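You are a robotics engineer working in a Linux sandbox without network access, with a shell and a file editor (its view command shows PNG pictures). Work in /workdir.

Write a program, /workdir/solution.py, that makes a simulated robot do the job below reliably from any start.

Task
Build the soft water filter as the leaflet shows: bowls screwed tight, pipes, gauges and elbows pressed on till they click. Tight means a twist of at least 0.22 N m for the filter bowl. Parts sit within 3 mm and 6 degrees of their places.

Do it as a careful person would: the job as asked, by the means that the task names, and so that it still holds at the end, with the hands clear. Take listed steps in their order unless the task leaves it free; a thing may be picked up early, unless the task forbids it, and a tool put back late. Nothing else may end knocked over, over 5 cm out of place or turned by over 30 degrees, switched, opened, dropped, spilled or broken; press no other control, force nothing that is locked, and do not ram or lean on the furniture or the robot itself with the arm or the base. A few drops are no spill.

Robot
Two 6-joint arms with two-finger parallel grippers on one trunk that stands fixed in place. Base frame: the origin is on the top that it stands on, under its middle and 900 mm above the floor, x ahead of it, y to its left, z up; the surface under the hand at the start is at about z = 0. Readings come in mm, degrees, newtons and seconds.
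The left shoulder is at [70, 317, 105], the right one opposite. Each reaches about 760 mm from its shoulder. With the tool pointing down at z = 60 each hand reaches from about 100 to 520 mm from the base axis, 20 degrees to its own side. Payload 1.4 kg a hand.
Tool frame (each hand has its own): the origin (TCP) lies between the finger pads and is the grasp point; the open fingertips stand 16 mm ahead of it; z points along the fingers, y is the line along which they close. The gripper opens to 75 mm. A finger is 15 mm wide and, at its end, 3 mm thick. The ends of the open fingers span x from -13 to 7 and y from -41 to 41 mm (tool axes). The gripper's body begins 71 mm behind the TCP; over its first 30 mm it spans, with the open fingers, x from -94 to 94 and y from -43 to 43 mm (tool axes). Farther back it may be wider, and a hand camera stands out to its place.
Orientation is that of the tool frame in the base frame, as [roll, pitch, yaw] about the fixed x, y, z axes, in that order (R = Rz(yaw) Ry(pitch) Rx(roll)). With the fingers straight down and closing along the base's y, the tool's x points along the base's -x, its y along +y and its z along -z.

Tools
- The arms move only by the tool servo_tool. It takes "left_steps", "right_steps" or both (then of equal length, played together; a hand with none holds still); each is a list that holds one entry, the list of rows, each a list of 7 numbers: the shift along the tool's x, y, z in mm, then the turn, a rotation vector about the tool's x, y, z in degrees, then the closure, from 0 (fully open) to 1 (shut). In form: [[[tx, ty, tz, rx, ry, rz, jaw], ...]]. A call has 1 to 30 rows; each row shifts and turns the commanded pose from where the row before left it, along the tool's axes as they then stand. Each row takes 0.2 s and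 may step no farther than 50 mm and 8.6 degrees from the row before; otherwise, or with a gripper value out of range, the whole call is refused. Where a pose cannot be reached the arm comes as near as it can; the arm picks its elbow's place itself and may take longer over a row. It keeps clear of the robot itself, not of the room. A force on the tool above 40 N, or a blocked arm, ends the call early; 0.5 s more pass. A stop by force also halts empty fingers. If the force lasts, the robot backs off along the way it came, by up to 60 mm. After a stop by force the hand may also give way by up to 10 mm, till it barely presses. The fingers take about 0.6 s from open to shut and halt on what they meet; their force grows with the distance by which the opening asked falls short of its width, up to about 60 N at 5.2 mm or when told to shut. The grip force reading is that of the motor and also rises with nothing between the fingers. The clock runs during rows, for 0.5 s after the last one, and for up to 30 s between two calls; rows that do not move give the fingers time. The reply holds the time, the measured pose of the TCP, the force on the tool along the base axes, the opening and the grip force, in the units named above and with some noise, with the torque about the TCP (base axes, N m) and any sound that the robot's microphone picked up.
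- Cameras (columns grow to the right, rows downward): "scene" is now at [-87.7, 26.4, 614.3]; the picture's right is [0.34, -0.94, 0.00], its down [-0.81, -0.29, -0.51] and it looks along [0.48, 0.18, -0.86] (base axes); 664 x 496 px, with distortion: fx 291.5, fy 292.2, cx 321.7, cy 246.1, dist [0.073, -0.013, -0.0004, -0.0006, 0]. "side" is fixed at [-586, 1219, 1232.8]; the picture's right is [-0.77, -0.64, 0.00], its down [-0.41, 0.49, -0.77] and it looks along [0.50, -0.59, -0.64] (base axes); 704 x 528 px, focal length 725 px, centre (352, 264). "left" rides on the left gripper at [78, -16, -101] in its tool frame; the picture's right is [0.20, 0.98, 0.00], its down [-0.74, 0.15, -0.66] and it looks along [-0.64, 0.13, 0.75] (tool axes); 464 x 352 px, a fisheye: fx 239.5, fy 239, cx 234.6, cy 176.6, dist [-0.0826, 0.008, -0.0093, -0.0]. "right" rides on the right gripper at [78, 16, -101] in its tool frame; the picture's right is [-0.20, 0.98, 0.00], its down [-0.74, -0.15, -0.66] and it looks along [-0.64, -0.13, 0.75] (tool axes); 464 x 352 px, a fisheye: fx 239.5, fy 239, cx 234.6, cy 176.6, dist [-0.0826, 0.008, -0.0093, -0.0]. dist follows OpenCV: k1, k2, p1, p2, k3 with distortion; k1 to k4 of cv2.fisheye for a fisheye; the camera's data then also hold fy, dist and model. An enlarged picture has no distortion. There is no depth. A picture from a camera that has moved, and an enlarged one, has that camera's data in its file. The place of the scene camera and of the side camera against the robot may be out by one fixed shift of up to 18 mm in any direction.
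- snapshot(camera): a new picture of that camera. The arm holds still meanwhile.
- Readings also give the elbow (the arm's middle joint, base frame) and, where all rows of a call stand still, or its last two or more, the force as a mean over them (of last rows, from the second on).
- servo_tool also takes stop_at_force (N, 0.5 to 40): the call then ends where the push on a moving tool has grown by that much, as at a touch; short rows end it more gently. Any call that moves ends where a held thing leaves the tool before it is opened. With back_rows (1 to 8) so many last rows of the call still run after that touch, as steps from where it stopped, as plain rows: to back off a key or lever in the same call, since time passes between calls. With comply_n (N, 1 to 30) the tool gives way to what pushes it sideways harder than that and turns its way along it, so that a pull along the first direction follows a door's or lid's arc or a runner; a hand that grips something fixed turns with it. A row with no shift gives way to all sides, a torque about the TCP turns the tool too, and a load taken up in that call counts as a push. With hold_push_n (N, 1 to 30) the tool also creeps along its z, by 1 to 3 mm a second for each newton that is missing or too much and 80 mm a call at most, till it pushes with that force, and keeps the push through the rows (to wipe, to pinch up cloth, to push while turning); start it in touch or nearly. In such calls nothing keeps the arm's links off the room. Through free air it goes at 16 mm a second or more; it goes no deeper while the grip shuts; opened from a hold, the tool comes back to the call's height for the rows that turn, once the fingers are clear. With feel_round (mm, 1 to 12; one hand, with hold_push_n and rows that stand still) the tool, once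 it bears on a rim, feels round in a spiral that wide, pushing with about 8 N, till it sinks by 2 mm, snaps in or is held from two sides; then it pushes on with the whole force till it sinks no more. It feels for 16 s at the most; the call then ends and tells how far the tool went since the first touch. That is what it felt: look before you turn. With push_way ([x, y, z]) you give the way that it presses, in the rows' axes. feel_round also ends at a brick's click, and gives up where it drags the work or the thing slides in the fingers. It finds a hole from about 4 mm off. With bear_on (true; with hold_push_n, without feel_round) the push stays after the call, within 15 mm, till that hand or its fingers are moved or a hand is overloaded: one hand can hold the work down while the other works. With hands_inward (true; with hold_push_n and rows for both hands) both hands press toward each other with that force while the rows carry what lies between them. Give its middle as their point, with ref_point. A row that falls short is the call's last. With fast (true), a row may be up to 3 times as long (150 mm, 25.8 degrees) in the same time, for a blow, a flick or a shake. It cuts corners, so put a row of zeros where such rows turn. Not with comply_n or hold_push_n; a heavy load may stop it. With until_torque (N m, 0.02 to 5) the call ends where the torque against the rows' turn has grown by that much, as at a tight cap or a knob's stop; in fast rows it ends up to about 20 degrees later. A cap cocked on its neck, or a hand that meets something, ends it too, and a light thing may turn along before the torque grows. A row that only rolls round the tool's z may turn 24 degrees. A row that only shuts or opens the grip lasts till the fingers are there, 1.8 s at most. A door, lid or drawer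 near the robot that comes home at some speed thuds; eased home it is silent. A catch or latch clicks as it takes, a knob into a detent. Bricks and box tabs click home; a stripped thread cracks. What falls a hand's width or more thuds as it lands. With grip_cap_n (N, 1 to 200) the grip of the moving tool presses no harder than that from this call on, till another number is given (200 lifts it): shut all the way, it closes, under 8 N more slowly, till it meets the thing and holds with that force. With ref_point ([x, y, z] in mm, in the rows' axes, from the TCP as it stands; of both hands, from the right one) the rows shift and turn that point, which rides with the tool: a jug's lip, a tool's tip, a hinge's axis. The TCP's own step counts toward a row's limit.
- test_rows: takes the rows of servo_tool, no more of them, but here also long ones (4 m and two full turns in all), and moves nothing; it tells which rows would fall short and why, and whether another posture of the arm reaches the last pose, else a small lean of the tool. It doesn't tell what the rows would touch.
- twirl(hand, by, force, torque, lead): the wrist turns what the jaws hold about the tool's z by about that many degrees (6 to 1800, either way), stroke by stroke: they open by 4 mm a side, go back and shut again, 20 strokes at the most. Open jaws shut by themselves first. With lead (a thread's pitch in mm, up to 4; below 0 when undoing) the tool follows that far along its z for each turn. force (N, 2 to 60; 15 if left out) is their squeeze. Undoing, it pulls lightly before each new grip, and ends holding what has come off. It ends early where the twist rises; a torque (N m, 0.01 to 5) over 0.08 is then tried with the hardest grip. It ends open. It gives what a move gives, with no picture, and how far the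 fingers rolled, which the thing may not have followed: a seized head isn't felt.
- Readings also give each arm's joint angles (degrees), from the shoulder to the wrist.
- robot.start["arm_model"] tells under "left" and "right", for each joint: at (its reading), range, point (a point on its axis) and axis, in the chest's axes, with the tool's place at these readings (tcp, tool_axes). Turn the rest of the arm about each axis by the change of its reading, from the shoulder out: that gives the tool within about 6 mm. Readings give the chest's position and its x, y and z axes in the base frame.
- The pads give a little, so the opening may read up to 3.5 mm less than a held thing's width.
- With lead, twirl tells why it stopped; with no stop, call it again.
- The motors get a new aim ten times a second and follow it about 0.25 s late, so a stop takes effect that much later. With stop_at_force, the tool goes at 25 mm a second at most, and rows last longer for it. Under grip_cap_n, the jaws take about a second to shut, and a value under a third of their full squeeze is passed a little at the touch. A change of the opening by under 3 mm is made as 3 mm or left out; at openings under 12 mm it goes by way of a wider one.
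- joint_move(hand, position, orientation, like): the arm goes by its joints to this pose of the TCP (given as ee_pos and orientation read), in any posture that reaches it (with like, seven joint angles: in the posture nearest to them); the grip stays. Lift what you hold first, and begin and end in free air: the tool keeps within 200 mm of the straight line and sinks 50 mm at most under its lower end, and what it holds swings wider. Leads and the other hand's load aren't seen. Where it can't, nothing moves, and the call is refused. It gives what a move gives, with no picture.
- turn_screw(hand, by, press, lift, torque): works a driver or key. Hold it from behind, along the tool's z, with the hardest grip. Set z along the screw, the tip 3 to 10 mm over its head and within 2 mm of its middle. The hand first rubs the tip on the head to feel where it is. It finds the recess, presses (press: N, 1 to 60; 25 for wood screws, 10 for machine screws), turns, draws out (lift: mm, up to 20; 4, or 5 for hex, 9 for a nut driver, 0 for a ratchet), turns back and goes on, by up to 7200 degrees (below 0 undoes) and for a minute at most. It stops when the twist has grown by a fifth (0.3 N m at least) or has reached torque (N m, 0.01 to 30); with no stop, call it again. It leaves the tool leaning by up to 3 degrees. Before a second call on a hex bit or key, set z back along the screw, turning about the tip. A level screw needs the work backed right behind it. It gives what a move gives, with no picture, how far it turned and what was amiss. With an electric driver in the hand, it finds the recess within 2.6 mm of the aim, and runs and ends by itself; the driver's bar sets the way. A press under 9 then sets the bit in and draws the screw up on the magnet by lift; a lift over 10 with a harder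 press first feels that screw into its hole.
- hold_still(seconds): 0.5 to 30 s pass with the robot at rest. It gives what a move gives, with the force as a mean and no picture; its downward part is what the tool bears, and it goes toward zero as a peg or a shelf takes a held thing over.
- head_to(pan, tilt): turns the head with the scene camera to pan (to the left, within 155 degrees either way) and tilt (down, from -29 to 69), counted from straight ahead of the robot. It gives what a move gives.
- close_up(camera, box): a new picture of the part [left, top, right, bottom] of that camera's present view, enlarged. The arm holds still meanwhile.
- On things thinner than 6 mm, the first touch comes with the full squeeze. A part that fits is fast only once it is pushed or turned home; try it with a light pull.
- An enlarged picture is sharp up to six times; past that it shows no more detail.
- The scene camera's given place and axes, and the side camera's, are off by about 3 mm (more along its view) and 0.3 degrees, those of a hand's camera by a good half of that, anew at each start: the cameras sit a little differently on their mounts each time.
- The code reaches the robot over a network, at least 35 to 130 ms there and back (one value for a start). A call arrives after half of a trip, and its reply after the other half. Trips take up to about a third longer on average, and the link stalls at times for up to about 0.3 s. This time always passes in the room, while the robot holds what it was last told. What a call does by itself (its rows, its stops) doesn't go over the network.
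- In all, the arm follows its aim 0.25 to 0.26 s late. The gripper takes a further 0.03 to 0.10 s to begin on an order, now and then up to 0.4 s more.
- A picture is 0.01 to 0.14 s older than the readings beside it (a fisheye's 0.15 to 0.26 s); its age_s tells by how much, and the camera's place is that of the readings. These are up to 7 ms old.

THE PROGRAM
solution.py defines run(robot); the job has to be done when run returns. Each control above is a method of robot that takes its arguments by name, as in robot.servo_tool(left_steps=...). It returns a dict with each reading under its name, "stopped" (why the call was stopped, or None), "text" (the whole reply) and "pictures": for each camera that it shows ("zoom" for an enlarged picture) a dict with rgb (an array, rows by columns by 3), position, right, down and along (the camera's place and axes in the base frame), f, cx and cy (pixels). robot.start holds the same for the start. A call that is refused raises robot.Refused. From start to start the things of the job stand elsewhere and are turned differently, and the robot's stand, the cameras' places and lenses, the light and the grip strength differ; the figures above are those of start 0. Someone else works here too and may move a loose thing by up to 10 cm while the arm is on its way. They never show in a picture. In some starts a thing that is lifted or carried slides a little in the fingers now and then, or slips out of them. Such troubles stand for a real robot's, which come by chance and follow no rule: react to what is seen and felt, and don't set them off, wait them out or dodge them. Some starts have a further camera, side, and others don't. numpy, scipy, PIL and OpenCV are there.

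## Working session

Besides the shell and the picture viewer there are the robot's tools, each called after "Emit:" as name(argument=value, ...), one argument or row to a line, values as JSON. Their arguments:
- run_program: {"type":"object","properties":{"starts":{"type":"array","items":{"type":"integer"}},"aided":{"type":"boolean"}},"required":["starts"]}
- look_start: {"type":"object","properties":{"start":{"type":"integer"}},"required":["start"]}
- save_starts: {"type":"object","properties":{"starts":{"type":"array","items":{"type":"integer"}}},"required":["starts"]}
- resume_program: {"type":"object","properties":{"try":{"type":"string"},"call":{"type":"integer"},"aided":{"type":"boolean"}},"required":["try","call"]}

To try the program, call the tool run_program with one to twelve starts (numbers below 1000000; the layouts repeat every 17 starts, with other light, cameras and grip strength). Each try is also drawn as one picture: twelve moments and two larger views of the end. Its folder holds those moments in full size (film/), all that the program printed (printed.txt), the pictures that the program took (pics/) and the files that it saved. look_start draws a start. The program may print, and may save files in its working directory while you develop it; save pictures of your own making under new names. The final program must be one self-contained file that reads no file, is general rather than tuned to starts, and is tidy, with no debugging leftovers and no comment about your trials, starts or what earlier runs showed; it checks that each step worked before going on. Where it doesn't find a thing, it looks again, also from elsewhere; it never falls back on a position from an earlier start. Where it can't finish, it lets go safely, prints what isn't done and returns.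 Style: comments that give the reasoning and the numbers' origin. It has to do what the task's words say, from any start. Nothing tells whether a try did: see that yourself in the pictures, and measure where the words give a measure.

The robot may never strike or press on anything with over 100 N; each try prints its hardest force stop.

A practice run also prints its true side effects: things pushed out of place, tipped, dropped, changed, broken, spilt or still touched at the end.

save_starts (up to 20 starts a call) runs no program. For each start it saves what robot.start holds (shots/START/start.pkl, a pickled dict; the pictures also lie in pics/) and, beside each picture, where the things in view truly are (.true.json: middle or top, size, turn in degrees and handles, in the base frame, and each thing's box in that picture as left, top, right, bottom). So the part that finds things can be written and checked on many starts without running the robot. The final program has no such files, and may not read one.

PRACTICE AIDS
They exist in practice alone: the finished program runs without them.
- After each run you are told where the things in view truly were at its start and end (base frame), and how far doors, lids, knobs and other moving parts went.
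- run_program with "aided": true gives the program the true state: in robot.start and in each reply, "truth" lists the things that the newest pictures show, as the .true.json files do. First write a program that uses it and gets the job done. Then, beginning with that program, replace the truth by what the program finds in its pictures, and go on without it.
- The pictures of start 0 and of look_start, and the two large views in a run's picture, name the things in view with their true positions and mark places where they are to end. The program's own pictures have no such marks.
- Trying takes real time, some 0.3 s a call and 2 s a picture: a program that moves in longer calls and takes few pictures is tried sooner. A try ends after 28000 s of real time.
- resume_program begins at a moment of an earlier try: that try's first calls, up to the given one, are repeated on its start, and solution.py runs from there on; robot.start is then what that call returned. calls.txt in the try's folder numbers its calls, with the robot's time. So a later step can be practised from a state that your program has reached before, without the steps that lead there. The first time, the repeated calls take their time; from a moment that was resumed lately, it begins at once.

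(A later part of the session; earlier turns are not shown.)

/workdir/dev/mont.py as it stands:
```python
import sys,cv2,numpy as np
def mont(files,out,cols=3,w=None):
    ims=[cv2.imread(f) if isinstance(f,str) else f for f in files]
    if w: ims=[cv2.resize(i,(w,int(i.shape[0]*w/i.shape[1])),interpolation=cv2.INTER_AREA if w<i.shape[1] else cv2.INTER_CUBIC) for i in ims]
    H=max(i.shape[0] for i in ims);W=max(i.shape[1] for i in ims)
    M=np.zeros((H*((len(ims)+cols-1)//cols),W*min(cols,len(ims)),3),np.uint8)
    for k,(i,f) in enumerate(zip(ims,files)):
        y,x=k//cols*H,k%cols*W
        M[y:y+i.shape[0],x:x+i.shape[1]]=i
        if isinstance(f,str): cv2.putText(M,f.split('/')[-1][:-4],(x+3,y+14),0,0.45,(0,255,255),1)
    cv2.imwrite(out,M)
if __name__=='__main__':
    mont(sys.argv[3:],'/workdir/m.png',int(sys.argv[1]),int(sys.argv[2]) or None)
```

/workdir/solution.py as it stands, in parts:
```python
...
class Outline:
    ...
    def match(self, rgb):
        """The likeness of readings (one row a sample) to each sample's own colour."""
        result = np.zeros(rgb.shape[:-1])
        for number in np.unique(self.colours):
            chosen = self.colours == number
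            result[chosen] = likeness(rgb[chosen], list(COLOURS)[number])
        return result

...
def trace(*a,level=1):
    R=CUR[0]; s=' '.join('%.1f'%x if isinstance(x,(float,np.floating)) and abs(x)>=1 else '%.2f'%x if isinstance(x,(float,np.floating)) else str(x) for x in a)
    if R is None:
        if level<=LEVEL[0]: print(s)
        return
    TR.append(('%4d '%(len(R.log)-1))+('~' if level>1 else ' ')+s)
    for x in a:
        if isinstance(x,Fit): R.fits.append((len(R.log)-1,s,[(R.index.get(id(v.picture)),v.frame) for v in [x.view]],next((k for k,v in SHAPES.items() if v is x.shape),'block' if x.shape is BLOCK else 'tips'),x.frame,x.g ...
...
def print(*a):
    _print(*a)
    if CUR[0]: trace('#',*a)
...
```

```bash
cd /workdir; sed -n 1,330p dev/src/g_steps.py
```

```text
# ---------------------------------------------------------------------------
# The work
# ---------------------------------------------------------------------------

class Builder:
    HOVER = 14.0  # the fingertips stay this far over things until they are seen close up
    ATTEMPTS = 10  # for each seat
    AWKWARD = 8.0  # a plan that costs more is worth a second grip on the way

    def __init__(self, robot):
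        self.robot, self.bench = robot, Bench(robot)

    # ----- getting about

    def travel(self, arm, goal):
        """Takes the hand to a pose (or as near as it gets), with the other hand out of the way."""
        for other in self.bench.arms:
            if other is not arm:
                self.park(other)
        arm.parked = False
        self.go(arm, arm.nearest(goal, None, 0.3, 1.5))

    def go(self, arm, joints):
        arm.follow(Space(self.bench, arm).route(joints), speed=30, pause=3, free=True)

    def park(self, arm):
        """Folds the arm high over its own foot, turned a little outward."""
        if not arm.parked:
            yaw = 35 * np.sign(arm.base[1])
            joints = arm.nearest(hand_pose(arm.base + turn(yaw * UP) @ (220, 0, 200), yaw, 12), None, 0.3, 3)
            if self.bench.block is None:
                arm.move(raised(arm.tool, max(0, 200 - arm.tool[2, 3])))
                arm.follow([joints])
            else:
                self.go(arm, joints)
            arm.parked = True

    def look_from(self, arm, point, height, swing=0, pitch=15):
        """Puts the hand over a point, swung from the heading in which the arm points."""
        self.travel(arm, hand_pose((*point[:2], self.bench.board + height), heading(point - arm.base) + swing, pitch))

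    def over(self, tool, part, gap=HOVER):
        """The tool's pose raised till the fingertips, 16 mm ahead, are a gap over the part."""
        top = part.top
        if any(seat.part is part for seat in self.bench.seats):  # a ring lies lower than the spigot
            top = max(top, self.bench.block[2, 3] + BLOCK.SPIGOT_HEIGHT)
        return raised(tool, top + gap + 16 - tool[2, 3])

    # ----- taking stock

    def locate_block(self):
        bench = self.bench
        pan, down = self.robot.start["head pan, tilt"]
        for head in (None, (pan + 25, down), (pan - 25, down), (pan - 55, down), (pan, down - 15)):
            if head:
                self.robot.head_to(pan=head[0], tilt=head[1])
            seen = bench.find_block()
            if seen is not None:
                return bench.anchor(seen)
        raise Trouble("the filter block is not to be seen")

    def calibrate(self, arm):
        """Learns the camera's place from the fingertips, and the arm's errors from the block."""
        bench, good = self.bench, 0
        nearer = unit((arm.base - bench.block[:3, 3]) * (1, 1, 0))
        far = np.linalg.norm((arm.base - bench.block[:3, 3])[:2])
        point = bench.block[:3, 3] + nearer * max(20, far - 400)
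        for height, swing, pitch in ((170, 0, 20), (140, 35, 12), (130, -35, 12), (130, 0, 35), (150, 0, 25)):
            self.look_from(arm, point, height, swing, pitch)
            if not good:
                arm.find_mount()
            view = bench.sight_block(arm, vital=False)
            if view:
                good, arm.balance = good + 1, white_balance(view, bench.block, bench.bodies(BLOCK))
            if good == 4:
                break
        if good < 2:
            raise Trouble(f"the {arm.side} hand's camera does not find the block")

    def search(self, kinds):
        """Looks for missing parts: from the head, and then with the hands from all over the bench."""
        bench = self.bench
        for arm in bench.arms:
            self.park(arm)
        bench.scan_scene(kinds)
        for swing, y, x in itertools.product((0, 40, -40), (330, -330, 120, -120), (-70, 70)):
            if not any(map(bench.missing, kinds)):
                return
            point = bench.block[:3, 3] + (x, y, 0)
            arm = min(bench.arms, key=lambda arm: np.linalg.norm(arm.base - point))
            self.look_from(arm, point, 170, swing, 10)
            bench.scan_below(arm, kinds)

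    def prepare(self):
        bench = self.bench
        for arm in bench.arms:
            self.park(arm)
        self.locate_block()
        bench.scan_scene()
        for arm in bench.arms[::-1]:
            self.calibrate(arm)
        if any(map(bench.missing, SHAPES)):
            self.search(SHAPES)
        bench.mark_area()

    # ----- picking

    def plan(self, parts, seats, choices):
        """The cheapest way to take one of the parts to one of the seats with one of the grips, or None."""
        bench, plans = self.bench, []
        for arm in bench.arms:
            spaces = {part: Space(bench, arm, part) for part in parts}
            for grip, (part, space) in itertools.product(choices, spaces.items()):
                picks = space.picks(part, grip)
                for seat in seats if picks else ():
                    places = space.places(seat, grip, grip.held)
                    plans += [Plan(arm, part, grip, pick, seat, place) for pick in picks for place in places]
        return min(plans, key=lambda plan: plan.cost, default=None)

    def inspect(self, arm, part, shift):
        """Measures a loose part from close by. One that rests on the board also corrects the arm."""
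        bench, shape, expected = self.bench, part.shape, part.frame
        spin = 8 if shape.period or part.fallen else 0.01
        leeway = part.leeway(shift, spin)
        view, bodies = bench.close_view(arm, part, 8 + 2 * shift), bench.bodies(part)
        doubt = arm.doubt(expected[:3, 3])
        fit = Fit(view, shape, expected, leeway + doubt, bodies)
        if fit.support < 0.9:  # it may be turned or shifted further than was thought
            wide = leeway + spread(6, 0, 0, spin)
            guesses = [spun(expected, angle) for angle in range(0, 1 if part.fallen else shape.period or 1, 30)]
            other = best_fit(view, shape, guesses, wide + doubt, bodies)
            trace("  other?", difference(other.frame, expected), other, fit.support)
            if other.support > fit.support + 0.08:
                fit, leeway, expected = other, wide, other.guess
        trace("  inspect", part.kind, difference(fit.frame, part.frame), fit.frame[:3, 3], fit)
        if fit.quality < 0.4 and (fit.support < 0.85 or fit.seen < 0.5):
            bench.forget(part)
            raise Trouble(f"the {part.kind} is not where it was")
        seen, before = inverse(arm.tool) @ fit.frame, part.frame
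        arm.learn(fit, expected, leeway)
        part.move_to(arm.tool @ seen)
        if np.abs(difference(part.frame, before) / (12, 12, 12, 15, 15, 20)).max() > 1:
            raise Trouble(f"the {part.kind} lies otherwise than planned for")

    def pick(self, plan):
        bench, arm, part, grip = self.bench, plan.arm, plan.part, plan.grip
        trace("SEAT", plan.seat.name, arm.side, part.frame[:3, 3], "pitch", grip.pitch, "yaw", heading(plan.pick.tool[:3, 1]) - 90, heading(plan.place.tool[:3, 1]) - 90, "cost", grip.cost, plan.pick.cost, plan.place.cost)
        plan.seat.plan, part.frame = plan, plan.pick.tool @ grip.held
        self.travel(arm, self.over(plan.pick.tool, part))
        arm.set_fingers(grip.width + 16)
        bench.sight_block(arm, vital=False)
        self.inspect(arm, part, 4)
        arm.settle(self.over(part.frame @ grip.frame, part, 2), 2)
        self.inspect(arm, part, 1.5)
        arm.settle(raised(part.frame @ grip.frame, grip.sink), 1)
        if grip.sink:
            arm.move(raised(part.frame @ grip.frame, -grip.sink), 5)
        self.grasp(arm, grip)
        arm.part, arm.grip, arm.held, arm.source = part, grip, inverse(arm.tool) @ part.frame, part.frame
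        self.see_held(arm)
        arm.move(raised(arm.tool, 20))

    def grasp(self, arm, grip):
        arm.set_fingers(0, grip.force)
        trace("  gripped", arm.width, arm.reading[arm.side + "_grasp_force"])
        if not grip.fits(arm.width):
            raise Trouble("the fingers have missed")

    def see_held(self, arm):
        """Measures how the part sits in the fingers.

        A small swivel hardly shows, so the part is taken to sit as it did, unless the
        picture clearly tells that it has slid.
        """
        part = arm.part
        part.frame = arm.tool @ arm.held
        view, bodies = self.bench.close_view(arm, part, 16), self.bench.bodies(part)
        guess, slack = part.frame, arm.slack(1.2, 4 if part.kind == "ring" else 0.6)
        fit = Fit(view, part.shape, guess, slack, bodies, rough=False)
        if fit.seen < 0.25:  # a neighbour hides it
            return
        if fit.support < 0.9:
            fit = max(fit, Fit(view, part.shape, guess, slack, bodies), key=lambda fit: fit.support)
        if fit.support < 0.9:
            slid = best_fit(view, part.shape, [raised(guess, -drop) for drop in (0, 8, 16, 24)], arm.slack(4, 8), bodies)
            trace("  slid?", part.kind, difference(slid.frame, guess), slid, fit.support)
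            fit = slid if slid.support > fit.support + 0.08 else fit
        trace("  held", part.kind, difference(fit.frame, guess), (inverse(arm.tool) @ fit.frame)[:3, 3], fit)
        if fit.support < 0.5:
            raise Trouble(f"the {part.kind} does not show in the fingers")
        arm.held = inverse(arm.tool) @ fit.frame

    def release(self, arm, play=13):
        if arm.part:
            arm.part.frame = arm.tool @ arm.held
        arm.part = arm.held = None
        arm.set_fingers(arm.width + play)

    # ----- setting on

    def seated_tool(self, seat):
        """The pose of the hand, turned about as planned, at which what it holds is on the seat."""
        plan = seat.plan
        tools = [spun(self.bench.place_of(seat), spin) @ seat.letting_go(plan.grip, plan.arm.held)
                 for spin in range(0, 360, seat.period or 1)]
        return max(tools, key=lambda tool: np.trace(tool[:3, :3].T @ plan.place.tool[:3, :3]))

    def carry(self, seat):
        """Takes the held part to where it hangs well over its seat."""
        arm = seat.plan.arm
        self.travel(arm, raised(self.seated_tool(seat), seat.entry + 22))
        if not arm.grip.fits(arm.width):
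            raise Trouble(f"the {seat.kind} has slipped out")

    def aim(self, seat, height):
        """Brings the held part to a height over its seat, looking till it is there."""
        arm = seat.plan.arm
        for looks in range(4):
            self.see_held(arm)
            self.bench.sight_block(arm)
            goal = self.seated_tool(seat)
            offset = (arm.tool @ arm.held - raised(goal, height) @ arm.held)[:3, 3]
            trace("  offset", offset)
            if np.linalg.norm(offset[:2]) < 0.7 + 0.25 * looks and abs(offset[2]) < 3:
                break
            arm.settle(raised(goal, height))
        return goal

    def lower(self, seat, entry, end):
        """Lowers the held part past the entry of a guide. Where it bears on the rim, tries beside."""
        arm = seat.plan.arm
        # The chamfers catch from about 1 mm off, which is also how well the arm steers.
        for beside in np.vstack([np.zeros((3, 3)), 1.3 * circle(4), 2.3 * circle(6)]):
            goal = self.aim(seat, entry + 3)
            aside = nudged(goal, np.r_[beside, 0, 0, 0])
            if beside.any():
                arm.settle(raised(aside, entry + 2))
            # Aiming 7 mm too low presses with 5 N, under which the hand sinks by 2 mm.
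            arm.move(raised(aside, entry - 7), 5)
            height = (arm.tool - goal)[2, 3]
            trace("  entered", entry, height, arm.reading[arm.side + "_force"])
            if height < entry - 2.5:
                arm.move(raised(goal, end), 8)
                height = (arm.tool - goal)[2, 3]
                trace("  lowered", end, (arm.tool @ arm.held - goal @ arm.held)[:3, 3], arm.reading[arm.side + "_force"])
                if height < end + 4:
                    return goal
            arm.settle(raised(goal, entry + 3), 2)
        raise Trouble(f"the {seat.kind} does not go on")

    def hook(self, seat):
        """Lowers the ring's far side just beyond the neck and draws it back against the neck.

        The side that is held is then clear of the rim, and falls when the fingers open.
        """
        arm = seat.plan.arm
        goal = self.aim(seat, seat.entry + 3)
        beyond = np.r_[unit((goal @ arm.held - goal)[:3, 3] * (1, 1, 0)), 0, 0, 0]
        arm.settle(nudged(goal, 1.5 * beyond), 1, 3)
        trace("  hooked", (arm.tool @ arm.held - goal @ arm.held)[:3, 3], beyond[:2])
        arm.move(nudged(goal, -2.5 * beyond), 3)
        arm.move(arm.tool, 3)  # or the strained arm would spring back as the fingers open
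        trace("  drawn", (arm.tool @ arm.held - goal @ arm.held)[:3, 3])

    def set_on(self, seat):
        """Carries the held part to its seat, sets it on and makes it fast as far as one grip does."""
        arm = seat.plan.arm
        self.carry(seat)
        if seat.kind == "ring":
            self.hook(seat)
        elif seat.kind == "bowl":
            self.lower(seat, seat.entry, THREAD + 3)
            goal = self.aim(seat, THREAD + 3)
        else:
            goal = self.lower(seat, seat.entry, 0)
        seat.part, arm.part = arm.part, None
        seat.part.frame = self.bench.place_of(seat)
        if seat.kind == "bowl":
            seat.part.frame = raised(seat.part.frame, THREAD)
            arm.move(raised(goal, THREAD - 1), 5, 2)
        elif seat.force:
            self.press(seat, goal)
        self.release(arm, 22 if seat.kind == "ring" else 13)  # a near finger would lift the ring again
        arm.move(self.over(arm.tool, seat.part))

    def set_down(self, spot):
        """Carries the held part to a free spot and stands it there."""
        arm, part = spot.plan.arm, spot.plan.arm.part
        self.carry(spot)
        self.see_held(arm)
        self.bench.sight_block(arm)
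        goal = self.seated_tool(spot)
        arm.settle(raised(goal, 5), 2)
        arm.move(raised(goal, -2), 4)
        self.release(arm)
        part.frame = pose((*part.frame[:2, 3], self.bench.board + spot.rest[2, 3]), facing(part.frame) @ spot.rest[:3, :3])
        part.resting = True
        arm.move(self.over(arm.tool, part))

    def replan(self, arm, seats):
        """A plan that takes the held part, as it now sits in the fingers, to the first seat that can be reached."""
        space = Space(self.bench, arm)
        for seat in seats:
            places = space.places(seat, arm.grip, arm.held)
            if places:
                place = min(places, key=lambda place: place.cost)
                seat.plan = Plan(arm, arm.part, arm.grip, place, seat, place)
                return seat.plan
        return None

    def put_aside(self, arm, seat):
        plan = self.replan(arm, self.bench.spots(arm.part, seat))
        if plan:
            self.set_down(plan.seat)
        else:
            self.put_back(arm)

    def put_back(self, arm):
        """Returns the held part to where it was taken from, which needs no camera."""
        part, goal = arm.part, arm.source @ inverse(arm.held)
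        self.travel(arm, raised(goal, 25))
        arm.move(goal, 5)
        self.release(arm)
        arm.move(self.over(arm.tool, part))

    def shift(self, part, spots, choices):
        """Moves a part to one of the first of the spots that a grip allows. Tells whether it did."""
        spots = iter(spots)
        while batch := list(itertools.islice(spots, 6)):
            plan = self.plan([part], batch, choices)
```

```bash
cd /workdir; sed -n 331,640p dev/src/g_steps.py
```

```text
            if plan:
                self.pick(plan)
                self.set_down(plan.seat)
                return True
        return False

    def lying_spots(self, part, seat):
        """Yields spots, each with a heading, where a lying part could be gripped to stand it up."""
        spaces = [Space(self.bench, arm, part) for arm in self.bench.arms]
        for spot, spin in itertools.product(self.bench.spots(part, seat), range(0, 360, 30)):
            local = spun(spot.local, spin)
            laid = Part(part.kind, self.bench.block @ local @ part.shape.rest(part.lean))
            # The hand leans over the part's top end.
            costs = [pick.cost for grip in turning_grips(laid, [42]) if grip.frame[2, 2] < 0
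                     for space in spaces for pick in space.picks(laid, grip)]
            if costs and min(costs) < 5:
                yield Spot(part.kind, local, spot.cost + min(costs), part.lean, period=360)

    def set_up(self, part, seat):
        """Stands a fallen part up again, a quarter turn at a time.

        Near the board the hand leans only some 40 degrees either way, so the part is let go
        12 degrees short; it would topple from about 25. One that lies awkwardly is first laid anew.
        """
        for _ in range(4):
            if not part.fallen:
                return
            ends = [(90, 12), (-90, -12)] if part.lean == 180 else [(0, 12 * np.sign(part.lean))]
            spots = [Spot(part.kind, spot.local, spot.cost, *end) for spot in self.bench.spots(part, seat) for end in ends]
            if not (self.shift(part, spots, turning_grips(part, (-38, -32, -26, 36, 42, 48)))
                    or self.shift(part, self.lying_spots(part, seat), turning_grips(part, range(-24, 49, 12)))):
                break
        raise Trouble(f"the {part.kind} has fallen over and cannot be stood up")

    def fetch(self, seat):
        """Ends with a part for the seat in a hand, and with a plan for taking it there."""
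        bench = self.bench
        for arm in bench.arms:
            if arm.part:
                if seat.tries % 3 and tilt(arm.source) < 45 and self.replan(arm, [seat]):
                    return
                self.put_aside(arm, seat)
        if any(map(bench.missing, SHAPES)):
            self.search(SHAPES)
        parts = bench.loose(seat.kind)
        # A part that went astray may lie on the seat itself, so no other one goes there meanwhile.
        if not parts or seat.plan and bench.missing(seat.kind):
            raise Trouble(f"a {seat.kind} is not to be seen")
        parts = [part for part in parts if part.fallen or not part.resting] or parts
        for part in parts:
            self.set_up(part, seat)
        plan = self.plan(parts, [seat], grips(seat.kind))
        if not plan or plan.cost > self.AWKWARD:
            part = plan.part if plan else min(parts, key=lambda part: np.linalg.norm(part.middle - bench.block[:3, 3]))
            if self.shift(part, bench.spots(part, seat), grips(seat.kind)):
                plan = self.plan([part], [seat], grips(seat.kind))
        if not plan:
            raise Trouble(f"no hand can take the {seat.kind} to its seat")
        self.pick(plan)

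    # ----- making fast

    def press(self, seat, goal):
        """Pushes harder step by step till the part clicks."""
        arm = seat.plan.arm
        clicks = arm.clicks
        for force in range(8, seat.force + 1, 4):
            arm.move(goal, 5, force)
            trace("  pressed", force, (arm.tool @ arm.held - goal @ arm.held)[:3, 3], arm.reading[arm.side + "_force"], arm.width)
            seat.fast = arm.clicks > clicks
            if seat.fast:
                break
        arm.move(goal, 5)

    def press_again(self, seat):
        """Takes the best grip there is on a part that has righted itself on its nipples, and presses."""
        bench, part = self.bench, seat.part
        spaces = {arm: Space(bench, arm, part) for arm in bench.arms}
        seat.plan = plan = min([Plan(arm, part, grip, place, seat, place)
                                for arm, grip in itertools.product(bench.arms, grips(seat.kind))
                                for place in spaces[arm].places(seat, grip, grip.held)],
                               key=lambda plan: plan.cost, default=seat.plan)
        arm, tool = plan.arm, plan.place.tool
        self.travel(arm, self.over(tool, part))
        arm.set_fingers(plan.grip.width + 12)
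        bench.sight_block(arm)
        arm.settle(raised(tool, 2), 1)
        self.grasp(arm, plan.grip)
        arm.grip, arm.held = plan.grip, plan.grip.held
        self.press(seat, tool)
        self.release(arm)
        arm.move(self.over(arm.tool, part))
        return arm

    def circling(self, seat, tool):
        """The poses, 5 degrees apart, through which the hand can go clockwise round the seat."""
        arm, axis, tools = seat.plan.arm, self.bench.place_of(seat), []
        space = Space(self.bench, arm, seat.part)
        for angle in range(5, 161, 5):
            turned = spun(axis, -angle) @ inverse(axis) @ tool
            if not space.option(turned, (SCREW_GRIP.width + 13, SCREW_GRIP.width), 5):
                break
            tools.append(turned)
        return tools

    def stroke(self, seat, start):
        """Turns the gripped bowl on, pressing lightly, till the wrist's way ends or it is tight.

        Once the bowl meets the ring, the twist grows by 0.012 N m a degree. The reading includes
        the wrist's friction, so 0.33 N m are asked beyond what it reads while the bowl runs free.
        """
        arm, tools = seat.plan.arm, self.circling(seat, start)
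        while tools and not seat.fast:
            free = np.median([0.08] + seat.twists)
            count = 1 if arm.twist > free + 0.08 else 3
            path = [arm.joints]
            for tool in tools[:count]:
                path.append(arm.nearest(tool, path[-1]))
            arm.follow(path[1:], 25, arm.stretch(path[-1], 3, arm.held[:3, 3]), pause=1)
            tools = tools[count:]
            if seat.part.frame[2, 3] > self.bench.place_of(seat)[2, 3] + 2.5:
                seat.twists.append(arm.twist)
            seat.fast = arm.twist > free + 0.33
            trace("  twist", len(tools), arm.twist, free, (arm.tool - start)[2, 3], arm.width, level=1 if arm.twist > free + 0.08 else 2)
        arm.move(arm.tool, 5)

    def screw(self, seat):
        """Takes a new grip on the bowl, as far anticlockwise as pays, and turns it on."""
        arm, axis = seat.plan.arm, self.bench.place_of(seat)
        upright = pose((*axis[:2, 3], seat.part.frame[2, 3]), turn(heading(axis[:3, 3] - arm.base) * UP))
        starts = [spun(upright, angle) @ SCREW_GRIP.frame for angle in (80, 60, 40, 20)]
        start = max(starts, key=lambda tool: len(self.circling(seat, tool)))
        arm.set_fingers(SCREW_GRIP.width + 14)
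        if arm.tool[2, 3] < start[2, 3] + 10:  # still round the bowl
            path = [arm.joints]
            for tool in self.circling(seat, raised(start, 2))[::-1]:
                if difference(tool, arm.tool)[5] > 0:
                    path.append(arm.nearest(tool, path[-1]))
            arm.follow(path, 35, pause=0)
        else:
            self.travel(arm, self.over(start, seat.part))
        arm.settle(start, 1)
        self.grasp(arm, SCREW_GRIP)
        arm.grip, arm.held = SCREW_GRIP, SCREW_GRIP.held
        self.stroke(seat, start)
        self.release(arm)

    def flatten(self, seat):
        """A ring that hangs askew has its high side on the neck's rim, and a gap at its low side.

        The shut fingers push the low side in, which frees the high side, and then press that down.
        """
        bench, ring = self.bench, seat.part
        place = bench.place_of(seat)[:3, 3]
        frame = pose(place, turn((heading(ring.frame[:3, 2]) - 90) * UP))  # y points to the low side
        start = 39 + np.linalg.norm((ring.frame[:3, 3] - place)[:2])
        # (y, height) of the fingertips, which together are 6 mm thick; the ring's radius is 29.
        stations = [(start, 36), (start, 2.5), (28.5, 2.5), (35, 2.5), (35, 36), (-27, 36), (-27, 22), (-27, 6), (-29, 36)]
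        ways = []
        for arm, yaw, pitch in itertools.product(bench.arms, (0, 180), (0, 8, 15, 22, 30)):
            space = Space(bench, arm, ring)
            tools = [frame @ Grip(height, 2, yaw, pitch, 0, y).frame for y, height in stations]
            options = [space.option(tools[number], (0, 0), 20) for number in (1, 6)]
            if all(options):
                ways.append((sum(option.cost for option in options), arm, tools))
        if not ways:
            raise Trouble("the ring cannot be pressed down")
        _, arm, tools = min(ways, key=lambda way: way[0])
        self.travel(arm, tools[0])
        arm.set_fingers(0, 15)
        bench.sight_block(arm)
        for number, tool in enumerate(tools):
            if number in (2, 7):  # in touch with the ring
                arm.move(tool, 4)
            else:
                arm.settle(tool, 1 if number in (1, 6) else 3)
            trace("  station", number, (arm.tool - tool)[:3, 3], arm.reading[arm.side + "_force"])
        return arm

    def review(self, seat, arm):
        """Measures the part on its seat. Gives its height over it; one that is off it is loose again."""
        bench, part = self.bench, seat.part
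        place, ring = bench.place_of(seat), seat.kind == "ring"
        # A ring may hang with one side on the rim, 16 degrees askew.
        guesses = [nudged(place, np.r_[0, 0, 7.7, 16 * axis]) for axis in circle(6)] if ring else [raised(place, 4)]
        needed = 0.8 if ring else 0.5
        for rise in (0, 30):
            if rise:
                arm.move(raised(arm.tool, rise))
            bench.sight_block(arm)
            view, bodies = bench.close_view(arm, part, 14), bench.bodies(part)
            fit = Fit(view, part.shape, place if ring else part.frame, spread(1, 1.5, 1.5, 3), bodies)
            if fit.support < needed + 0.15:
                askew = best_fit(view, part.shape, guesses, spread(4, 4, 6, 5), bodies)
                trace("  askew?", (askew.frame - place)[:3, 3], tilt(askew.frame), askew, fit.support)
                fit = askew if askew.support > fit.support + 0.05 else fit
            offset = (fit.frame - place)[:3, 3]
            trace("  review", offset, tilt(fit.frame), heading(fit.frame[:3, 0]) - heading(place[:3, 0]), fit)
            if fit.support > needed:
                break
        else:
            if seat.fast:
                return 0
            bench.forget(part)
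            raise Trouble(f"the {part.kind} does not show on its seat")
        part.frame = fit.frame
        if np.linalg.norm(offset[:2]) > (15 if ring else 3.5) and not seat.fast:
            seat.part, part.resting = None, False
            raise Trouble(f"the {part.kind} is beside its seat")
        return offset[2]

    def complete(self, seat):
        """Takes up the work on a seat from whatever state it is in."""
        if seat.part:
            self.travel(seat.plan.arm, self.over(seat.plan.place.tool, seat.part))
        else:
            self.fetch(seat)
            self.set_on(seat)
        arm = seat.plan.arm
        for rounds_left in range(16 if seat.kind == "bowl" else 3, -1, -1):
            height = self.review(seat, arm)
            seated = height < 2.2 and tilt(seat.part.frame) < 4.5
            if seat.kind == "bowl":
                seat.done = seat.fast = seat.fast and seated
            else:
                seat.done = seat.fast if seat.force else seated
            if seat.done:
                return arm.move(self.over(arm.tool, seat.part))
            if not rounds_left:
                break
            if seat.kind == "bowl":
                self.screw(seat)
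            elif seat.kind == "ring":
                arm = self.flatten(seat)
            elif seat.force:
                arm = self.press_again(seat)
            else:
                break
        seat.part.resting, seat.part = False, None
        raise Trouble(f"the {seat.name} does not sit as it should")

    # ----- the whole job

    def draw_back(self, arm):
        """After trouble the hand rises; it opens first, unless it still carries its part."""
        if arm.part:
            arm.set_fingers(0, arm.grip.force)
            if not arm.grip.fits(arm.width):
                self.bench.forget(arm.part)
                arm.part = None
        if not arm.parked:
            if not arm.part:
                self.release(arm)
            arm.move(raised(arm.tool, 30))

    def recover(self):
        bench = self.bench
        for arm in bench.arms:
            self.draw_back(arm)
        if bench.block_astray:
            for arm in bench.arms:
                self.park(arm)
            self.locate_block()

    def work_on(self, seat):
        for seat.tries in range(self.ATTEMPTS):
            try:
                if seat.tries:
                    self.recover()
                return self.complete(seat)
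            except Trouble as trouble:
                print(f"{seat.name}: {trouble}")

    def build(self):
        """Works through the leaflet. A step that fails ends the work, since the later ones build on it."""
        self.prepare()
        for seat in self.bench.seats:
            checkpoint(self, seat.name)
            self.work_on(seat)
            if not seat.done:
                break

    def withdraw(self):
        """Leaves the hands empty and clear, however the work has ended."""
        for _, arm in itertools.product(range(3), self.bench.arms):
            try:
                self.draw_back(arm)
                if arm.part:
                    self.put_back(arm)
                self.park(arm)
            except Trouble as trouble:
                print(trouble)


def run(robot):
    builder = Builder(robot)
    try:
        builder.build()
    except Trouble as trouble:
        print(trouble)
    builder.withdraw()
    undone = [seat.name for seat in builder.bench.seats if not seat.done]
    print("Not done: " + ", ".join(undone) if undone else "The filter is built.")
```

```bash
cd /workdir/dev; cp -r src src_ctx9; cat > release.py <<'EOF'
"""Builds the final solution.py: the sources without the dev tracing."""
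import glob, re, ast, sys
text=''.join(open(f).read() for f in sorted(glob.glob('/workdir/dev/src/*.py')))
lines=[l for l in text.split('\n') if not re.match(r'\s*(trace|checkpoint)\(',l)]
text='\n'.join(lines).rstrip('\n')+'\n'
assert 'trace(' not in text and 'checkpoint' not in text
tree=ast.parse(text)
# unused locals, names and attributes
for fn in ast.walk(tree):
    if isinstance(fn,ast.FunctionDef):
        st={n.id for n in ast.walk(fn) if isinstance(n,ast.Name) and isinstance(n.ctx,ast.Store)}|{a.arg for a in fn.args.args}
        ld={n.id for n in ast.walk(fn) if isinstance(n,ast.Name) and isinstance(n.ctx,ast.Load)}
        for n in st-ld-{'self'}:
            if not n.startswith('_'): print('unused',fn.name,n)
loads={n.id for n in ast.walk(tree) if isinstance(n,ast.Name) and isinstance(n.ctx,ast.Load)}|{n.attr for n in ast.walk(tree) if isinstance(n,ast.Attribute) and isinstance(n.ctx,ast.Load)}
for n in ast.walk(tree):
    if isinstance(n,(ast.FunctionDef,ast.ClassDef)) and n.name not in loads and not n.name.startswith('__') and n.name!='run': print('never used',n.name)
    if isinstance(n,ast.Attribute) and isinstance(n.ctx,ast.Store) and n.attr not in loads and n.attr!='__dict__': print('attr never read',n.attr)
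    if isinstance(n,ast.Name) and isinstance(n.ctx,ast.Store) and n.id not in loads and not n.id.startswith('_'): print('name never read',n.id)
import builtins
defined={n.id for n in ast.walk(tree) if isinstance(n,ast.Name) and isinstance(n.ctx,ast.Store)}|{n.name for n in ast.walk(tree) if isinstance(n,(ast.FunctionDef,ast.ClassDef,ast.ExceptHandler))}|{a.arg for n in ast.walk(tree) if isinstance(n,ast.arguments) for a in n.args+n.kwonlyargs+[x for x in (n.vararg,n.kwarg) if x]}|{(a.asname or a.name) for n in ast.walk(tree) if isinstance(n,(ast.Import,ast.ImportFrom)) for a in n.names}|set(dir(builtins))
for n in ast.walk(tree):
    if isinstance(n,ast.Name) and n.id not in defined: print('undefined',n.id,n.lineno)
for i,l in enumerate(text.split('\n')):
    if len(l)>120: print('long',i+1,len(l))
open(sys.argv[1] if len(sys.argv)>1 else '/workdir/solution.py','w').write(text); print(len(text.split('\n')),'lines')
EOF
python3 release.py; cat t32.py t40.py tr.sh; ls ../runs | tail -5; nproc
```

```text
from lib import *
class Rb: pass
def ck(run,st,tag):
    R=Rb(); R.start=load(run,st)[0][2]; return restore(R,'%03d_start%d'%(run,st),tag)
def why(S,tool,g,lift=12):
    arm=S.arm; gap=S.gap(hand_solids(tool,g.width+14)); j=arm.solve(tool)
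    if j is None: return 'gap%.0f noik'%gap
    a=arm.solve(raised(tool,lift),j)
    return 'gap%.0f room%.0f foot%.1f/%s oh%.0f'%(gap,arm.room(j),arm.foot_gap(j),'%.1f'%arm.foot_gap(a) if a is not None else None,S.overhang(hand_solids(tool,g.width+14)))
if __name__=='__main__':
  for st in (34,47):
    B=ck(26,st,'first link pipe'); b=B.bench; arm=b.arms[0]; seat=b.seats[9]
    part=max(b.loose('link pipe'),key=lambda p:p.frame[1,3]); S=Space(b,arm,part); print(st,part.frame[:3,3],arm.errors[:15])
    for g in [Grip(11,8,0,p,50) for p in (-22,-15,-8,0,8,15,22,30,38)]:
        print(g.pitch,[why(S,spun(part.frame,s)@g.frame,g) for s in (0,180)],'|',[why(S,spun(b.place_of(seat),s)@g.frame,g) for s in (0,180)])
    for g in [Grip(11,8,90,p,18) for p in (-15,0,15,30)]:
        print('across',g.pitch,[why(S,spun(part.frame,s)@g.frame,g) for s in (0,180)],'|',[why(S,spun(b.place_of(seat),s)@g.frame,g) for s in (0,180)])
from t32 import *
B=ck(30,54,'inlet elbow'); b=B.bench; L=load(30,54)
part=b.loose('inlet elbow')[0]; b.forget(part); LEVEL[0]=1
for c in (974,975):
    p=rgb(L[c][2]['pictures']['zoom']); v=View(p,b.scene_error@camera_pose(p),b.scene_balance)
    t=time.time(); F=b.candidates(v,['inlet elbow']); print(c,time.time()-t)
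    for r,q in F: print('  %.2f'%r,q.lean,q.middle,heading(q.frame[:3,1])-90)
b.admit(F); part=b.loose('inlet elbow')[0]; seat=b.seats[13]
t=time.time()
ends=[(0,12*np.sign(part.lean))]
spots=[Spot(part.kind,s.local,s.cost,*e) for s in b.spots(part,seat) for e in ends]
pl=B.plan([part],spots[:6],turning_grips(part)); print(time.time()-t)
def desc(pl):
    for o in (pl.pick,pl.place):
        z=o.tool[:3,2]; yaw=heading(o.tool[:3,1])-90; print(pl.arm.side,o.tool[:3,3],'yaw %.0f pitch %.0f'%(yaw,np.degrees(np.arctan2(z@turn(yaw*UP)[:,0],-z[2]))),o.joints,'%.1f'%o.cost)
if pl: desc(pl)
t=time.time(); S=list(itertools.islice(B.lying_spots(part,seat),6)); print(time.time()-t,[(s.local[:2,3],round(heading(s.local[:3,0])),round(s.cost,1)) for s in S])
pl=B.plan([part],S,turning_grips(part)); print(time.time()-t)
if pl: desc(pl)
#!/bin/bash
# tr.sh RUN START [from] [to]
f=$(ls -d /workdir/runs/$(printf %03d $1)_start$2)/trace.txt
grep -v '^ *[0-9]* ~' $f | awk -v a=${3:-0} -v b=${4:-99999} '($1+0>=a && $1+0<=b) || $1+0==0' | cut -c1-200
030_start60
030_start61
030_start62
031_start3
031_start8
2Traceback (most recent call last):
  File "/workdir/dev/release.py", line 6, in <module>
    assert 'trace(' not in text and 'checkpoint' not in text
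           ^^^^^^^^^^^^^^^^^^^^^^^^^^^^^^^^^^^^^^^^^^^^^^^^^
AssertionError
```

```bash
cd /workdir/dev; cat sh.py crops.py lib.py sub.py | head -120; grep -n "DROPPED\|found\|#" ../runs/031*3/trace.txt | cut -c1-130 | head -90
```

```text
# python3 sh.py RUN START call call ... : overlays of the traced fits at those calls (or plain pictures)
from lib import *
run,st=int(sys.argv[1]),sys.argv[2]; L=load(run,st); F=fits(run,st,L); ims=[]
for c in sys.argv[3:]:
    plain=c.endswith('p'); c=int(c.rstrip('p')); G=[] if plain else [f for f in F if f.call==c][-6:]
    for f in G: ims.append(show(f,text='%d %s %s'%(c,f.kind[:8],f.text[-30:]),size=440))
    if not G:
        for p in L[c][2].get('pictures',{}).values():
            im=rgb(p)['rgb'][...,::-1]; im=cv2.resize(im,(440,int(440*im.shape[0]/im.shape[1]))); cv2.putText(im,str(c),(3,14),0,.5,(255,255,0),1); ims.append(im)
mont(ims,'/workdir/m.png',4)
from lib import *
def crops(run,st,items,r=55):
    P,L=pics(run,st); ims=[]
    for call,pt in items:
        best=None
        for p in P:
            if p['call']<=call and (p['call']==call or p['cam']=='scene') and View(p,camera_pose(p)).shows(np.array([pt],float),30).all(): best=p
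        p=best; v=View(p,camera_pose(p)); u=v.project(np.array(pt,float))
        s=p['f']/np.linalg.norm(np.array(p['position'])-pt); q=r*s
        M=np.array([[170/q,0,-(u[0]-q)*170/q],[0,170/q,-(u[1]-q)*170/q]])
        im=cv2.warpAffine(p['rgb'][...,::-1],M,(340,340),flags=cv2.INTER_CUBIC); cv2.putText(im,'%d %d'%(st,p['call']),(3,14),0,.5,(255,255,0),1); ims.append(im)
    return ims
import glob,pickle,time,sys,json
_src=''.join(open(f).read() for f in sorted(glob.glob('/workdir/dev/src/*.py')))+open('/workdir/dev/wrap.py').read()
open('/workdir/dev/_all.py','w').write(_src)
exec(compile(_src,'/workdir/dev/_all.py','exec'))
from mont import mont
def folder(run,start='*'): return glob.glob(f'/workdir/runs/{run:03d}_start{start}')[0]
def rgb(p):
    if 'rgb' not in p: p['rgb']=cv2.imdecode(p['png'],1)
    return p
def load(run,start='*'): return pickle.load(open(folder(run,start)+'/log.pkl','rb'))
def pics(run,start='*'):
    L=load(run,start); out=[]
    for i,e in enumerate(L):
        n,k,r=e[:3]
        if 'left_ee_pos' in r: last=r
        for c,p in r.get('pictures',{}).items():
            p=rgb(dict(p)); p['cam']=k.get('camera',c); p['call']=i; p['last']=last; out.append(p)
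    return out,L
def readtool(p,h=None):
    from scipy.spatial.transform import Rotation as Rot
    h=h or p['cam']; return pose(p['last'][h+'_ee_pos'],Rot.from_euler('xyz',p['last'][h+'_orientation'],degrees=True).as_matrix())
def show(fits,vi=0,crop=True,size=460,view=None,text=None):
    fits=fits if isinstance(fits,list) else [fits]; v=view or (fits[0].views[vi] if isinstance(fits[0],Rec) else fits[0].view); im=v.picture['rgb'][...,::-1].copy(); U=[]
    for f in fits:
        eye=v.frame[:3,3]; rows=f.shape.outline(apply(inverse(f.frame),eye)); X=apply(f.frame,rows[:,:3]); hid=hidden(eye,X,f.bodies); U+=list(zip(v.project(X),hid))
    P=np.array([u for u,_ in U]); H,W=im.shape[:2]; x0=y0=0; s=size/max(H,W)
    if crop:
        lo=np.clip(P.min(0),0,[W,H]);hi=np.clip(P.max(0),0,[W,H]); c=(lo+hi)/2; r=min(max((hi-lo).max()*.7,10),max(H,W)/2); x0,y0=c-r; s=size/(2*r)
    M=np.array([[s,0,-x0*s],[0,s,-y0*s]]); im=cv2.warpAffine(im,M,(size,size if crop else int(H*s)),flags=cv2.INTER_CUBIC)
    for u,hid in U:
        if np.abs(u).max()<5000: cv2.circle(im,(int((u[0]-x0)*s*16),int((u[1]-y0)*s*16)),14,(0,0,255) if hid else (0,255,255),-1,cv2.LINE_AA,4)
    cv2.putText(im,text or str(fits[0]),(3,im.shape[0]-6),0,.45,(255,255,0),1)
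    return im
def truth(st,cam='scene'):
    d=json.load(open(glob.glob(f'/workdir/shots/{st}/**/*{cam}*.true.json',recursive=True)[0])); return d if isinstance(d,list) else d['things']
class Rec: pass
def fits(run,start='*',L=None):
    L=L or load(run,start); out=[]; S={**ALLSOL(),'palm':BODY_SOLIDS[:1]}
    for call,s,vs,kind,fr,guess,prior,bod in pickle.load(open(folder(run,start)+'/fits.pkl','rb')):
        r=Rec(); r.call,r.text,r.kind,r.frame,r.guess,r.prior=call,s,kind,fr,guess,prior; r.shape={**SHAPES,'block':BLOCK,'tips':FINGERTIPS}[kind]; r.bodies=[(f,S[k]) for f,k in bod]; r.vs=vs; r.L=L; out.append(r)
    return out
Rec.views=property(lambda r:[View(rgb(r.L[i[0]][2]['pictures'][i[1]]),f) for i,f in r.vs])
def sub(p,*pairs):
    p='/workdir/dev/'+('src/' if p[1]=='_' else '')+p; s=open(p).read()
    for a,b in zip(pairs[::2],pairs[1::2]):
        assert s.count(a)==1,(p,a,s.count(a)); s=s.replace(a,b)
    open(p,'w').write(s)
55:   9    found resin cartridge [346.1 403.   44.8] 0 0.06 0.97
56:   9    found link pipe [ 437.1 -142.7   23.7] 0 0.10 0.87
57:   9    found outlet elbow [ 246.9 -223.2   24.5] 0 -178.4 0.87
58:   9    found bowl [440.  402.   54.1] 0 0.09 0.80
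59:   9    found gauge [245.2 486.6  25.5] 0 0.18 0.79
60:   9    found sediment cartridge [345.  487.   45.3] 0 0.16 0.77
61:   9    found link pipe [245.3 409.1  23.4] 0 0.37 0.76
62:   9    found carbon cartridge [344.3 571.2  45.5] 0 0.15 0.75
63:   9    found bowl [439.8 487.   54. ] 0 0.12 0.74
64:   9    found ring [ 340.9 -235.7   11. ] 0 0.31 0.74
65:   9    found gauge [ 246.9 -153.1   25.7] 0 0.16 0.68
66:   9    found ring [ 437.  -232.7   17.4] 0 0.11 0.67
67:   9    found ring [ 343.3 -150.9    8.3] 0 0.23 0.60
97:  40    found inlet elbow [244.4 561.6  26.2] 0 0.17 0.86
101:  43    found bowl [441.3 574.7  56.4] 0 0.26 0.70
110:  56  DROPPED ring
111:  56  # sediment sealing ring: dropped
114:  63    found ring [ 338.4 -148.    16.4] 0 0.15 0.61
142: 103  DROPPED ring
143: 103  # carbon sealing ring: dropped
146: 111    found ring [ 338.7 -200.6   10.3] 0 0.16 0.52
181: 156  DROPPED ring
182: 156  # resin sealing ring: dropped
185: 164    found ring [ 432.6 -197.2    9.5] 0 0.05 0.50
224: 229  DROPPED resin cartridge
225: 229  # resin cartridge: dropped
253: 236    found resin cartridge [305.1 398.5  25.7] 90 -89.7 0.66
292: 294  DROPPED carbon cartridge
293: 294  # carbon cartridge: dropped
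452: 307    found carbon cartridge [375.9 633.2  18.8] 90 -163.7 0.55
459: 320  # carbon cartridge: the left hand does not get to its place
464: 333  # carbon cartridge: the left hand does not get to its place
469: 346  # carbon cartridge: the left hand does not get to its place
506: 413  DROPPED sediment cartridge
507: 413  # sediment cartridge: dropped
626: 420    found sediment cartridge [343.  485.7  45.1] 0 0.13 0.92
656: 452  DROPPED bowl
657: 452  # resin bowl: dropped
758: 459    found bowl [434.7 400.5  54.3] 0 0.14 0.81
897: 648  DROPPED bowl
898: 648  # carbon bowl: dropped
1011: 655    found bowl [434.1 483.3  54.5] 0 0.19 0.75
1153: 842  DROPPED bowl
1154: 842  # sediment bowl: dropped
1254: 849    found bowl [433.3 567.5  54.4] 0 0.06 0.70
1394:1045  DROPPED link pipe
1395:1045  # first link pipe: dropped
1622:1052    found link pipe [257.6 374.2  23.6] 180 -187.1 0.84
1623:1052  # first link pipe: the link pipe has fallen over and cannot be stood up
1624:1052  # first link pipe: the link pipe has fallen over and cannot be stood up
1625:1052  # first link pipe: the link pipe has fallen over and cannot be stood up
1626:1052  # first link pipe: the link pipe has fallen over and cannot be stood up
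1627:1052  # first link pipe: the link pipe has fallen over and cannot be stood up
1630:1052  # second link pipe: the link pipe has fallen over and cannot be stood up
1631:1052  # second link pipe: the link pipe has fallen over and cannot be stood up
1632:1052  # second link pipe: the link pipe has fallen over and cannot be stood up
1633:1052  # second link pipe: the link pipe has fallen over and cannot be stood up
1634:1052  # second link pipe: the link pipe has fallen over and cannot be stood up
1635:1052  # second link pipe: the link pipe has fallen over and cannot be stood up
1647:1063  DROPPED gauge
1648:1063  # inlet gauge: dropped
1983:1070    found gauge [231.3 458.   21.9] 69 -83.0 0.81
2039:1143  DROPPED gauge
2040:1143  # outlet gauge: dropped
2375:1151    found gauge [254.  -99.2  25.7] 0 0.13 0.62
2416:1207  DROPPED inlet elbow
2417:1207  # inlet elbow: dropped
2629:1214    found inlet elbow [296.7 468.2  24.2] 180 -30.6 0.91
2654:1240  # inlet elbow: the fingers have missed
2663:1251  # inlet elbow: the fingers have missed
2672:1261  # inlet elbow: the fingers have missed
2684:1271  # inlet elbow: the fingers have missed
2696:1281  # inlet elbow: the fingers have missed
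2708:1299  DROPPED outlet elbow
2709:1299  # outlet elbow: dropped
2785:1307    found outlet elbow [ 254.2 -193.    24.1] 180 -124.0 0.89
2790:1311  # outlet elbow: the outlet elbow is not where it was
2854:1318    found outlet elbow [ 254.2 -193.    24.1] 180 -124.0 0.88
2859:1322  # outlet elbow: the outlet elbow is not where it was
2935:1329    found outlet elbow [ 254.2 -193.    24.1] 180 -124.2 0.88
2940:1333  # outlet elbow: the outlet elbow is not where it was
3005:1340    found outlet elbow [ 254.2 -193.    24.1] 180 -124.2 0.88
3010:1344  # outlet elbow: the outlet elbow is not where it was
3074:1351    found outlet elbow [ 254.2 -193.    24.1] 180 -124.1 0.90
3079:1355  # outlet elbow: the outlet elbow is not where it was
3082:1359  # undone ['first link pipe', 'second link pipe', 'inlet elbow', 'outlet elbow']
```

```bash
cd /workdir/dev; grep -n "trace(\|checkpoint" src/*.py | grep -v ':\s*trace(\|:\s*checkpoint('; sed -i "s/assert 'trace(' not in text and 'checkpoint' not in text/assert not re.search(r'(?<![.])trace[(]|checkpoint',text)/" release.py; python3 release.py; grep -n "DROPPED\|found\|#" ../runs/031*8/trace.txt | cut -c1-130 | uniq -f2 | tail -n +14 | head -70
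```

```text
src/g_steps.py:206:        return max(tools, key=lambda tool: np.trace(tool[:3, :3].T @ plan.place.tool[:3, :3]))
long 1055 121
long 1276 122
long 1747 121
long 1851 123
long 1914 123
long 2041 123
2183 lines
99:  41    found inlet elbow [221.7 569.1  35.7] 0 0.26 0.86
103:  44    found bowl [418.8 581.1  66.2] 0 0.40 0.73
112:  58  DROPPED ring
113:  58  # sediment sealing ring: dropped
117:  65    found ring [ 419.6 -228.5   19.9] 0 -0.10 0.77
163: 135  DROPPED ring
164: 135  # carbon sealing ring: dropped
169: 142    found ring [244.2 -35.9  18.6] 0 0.04 0.59
175: 146  # carbon sealing ring: the ring is not where it was
178: 152    found ring [ 313.8 -128.3   26.5] 0 0.08 0.53
184: 157  # carbon sealing ring: the ring is not where it was
228: 219    found ring [ 316.8 -129.6   21.2] 0 0.04 0.76
234: 223  # carbon sealing ring: the ring is not where it was
237: 229    found ring [ 313.6 -128.3   26.6] 0 0.12 0.51
243: 234  # carbon sealing ring: the ring is not where it was
255: 252    found ring [ 315.3 -128.3   18.6] 0 -0.25 0.51
288: 299  # resin sealing ring: no hand can take the ring to its seat
305: 323  DROPPED resin cartridge
306: 323  # resin cartridge: dropped
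310: 330    found resin cartridge [349.7 368.7  54.7] 0 0.02 0.62
316: 334  # resin cartridge: the resin cartridge is not where it was
320: 340    found resin cartridge [349.7 368.7  54.7] 0 0.04 0.62
328: 346  # resin cartridge: the resin cartridge is not where it was
332: 352    found resin cartridge [349.7 368.7  54.8] 0 0.05 0.63
338: 356  # resin cartridge: the resin cartridge is not where it was
342: 362    found resin cartridge [349.6 368.7  54.7] 0 0.05 0.62
348: 366  # resin cartridge: the resin cartridge is not where it was
352: 372    found resin cartridge [349.6 368.7  54.7] 0 0.05 0.62
358: 376  # resin cartridge: the resin cartridge is not where it was
364: 382    found resin cartridge [349.7 368.7  54.8] 0 0.06 0.63
373: 392  DROPPED carbon cartridge
374: 392  # carbon cartridge: dropped
441: 399    found carbon cartridge [327.9 568.   54.6] 0 0.06 0.61
468: 433  DROPPED sediment cartridge
469: 433  # sediment cartridge: dropped
588: 440    found sediment cartridge [330.4 468.6  53.7] 0 0.10 0.94
621: 481  DROPPED bowl
622: 481  # resin bowl: dropped
711: 488    found bowl [415.  407.7  63.8] 0 0.07 0.83
855: 677  DROPPED bowl
856: 677  # carbon bowl: dropped
945: 684    found bowl [415.1 492.3  63.5] 0 0.06 0.72
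1091: 881  DROPPED bowl
1092: 881  # sediment bowl: dropped
1206: 888    found bowl [422.1 584.8  45. ] 90 -132.4 0.55
1211: 891  # sediment bowl: the bowl is not where it was
1299: 897    found bowl [383.6 576.4  46. ] 90 52.6 0.54
1304: 900  # sediment bowl: the bowl is not where it was
1505: 915    found bowl [373.1 562.2  62.6] 0 0.00 0.76
1532: 939  # sediment bowl: the block is not where it was
1583: 997  DROPPED link pipe
1584: 997  # first link pipe: dropped
1811:1006    found link pipe [246.9 407.7  25.9] 90 0.15 0.89
1873:1093  DROPPED link pipe
1874:1093  # second link pipe: dropped
2101:1101    found link pipe [ 439.3 -134.6   26.2] 90 1.4 0.91
2157:1188  DROPPED gauge
2158:1188  # inlet gauge: dropped
2493:1195    found gauge [235.4 440.   35.1] 0 0.09 0.65
2508:1207  # inlet gauge: the block is not where it was
2510:1219  # inlet gauge: the filter block is not to be seen
2526:1268  DROPPED gauge
2527:1268  # outlet gauge: dropped
2529:1282  # outlet gauge: the filter block is not to be seen
2865:1309    found gauge [224.8 -65.8  31.9] 69 -249.6 0.82
2909:1373  DROPPED inlet elbow
2910:1373  # inlet elbow: dropped
3173:1386    found inlet elbow [222.2 564.8  34.7] 0 0.74 0.89
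3186:1398  # inlet elbow: the block is not where it was
3188:1410  # inlet elbow: the filter block is not to be seen
```

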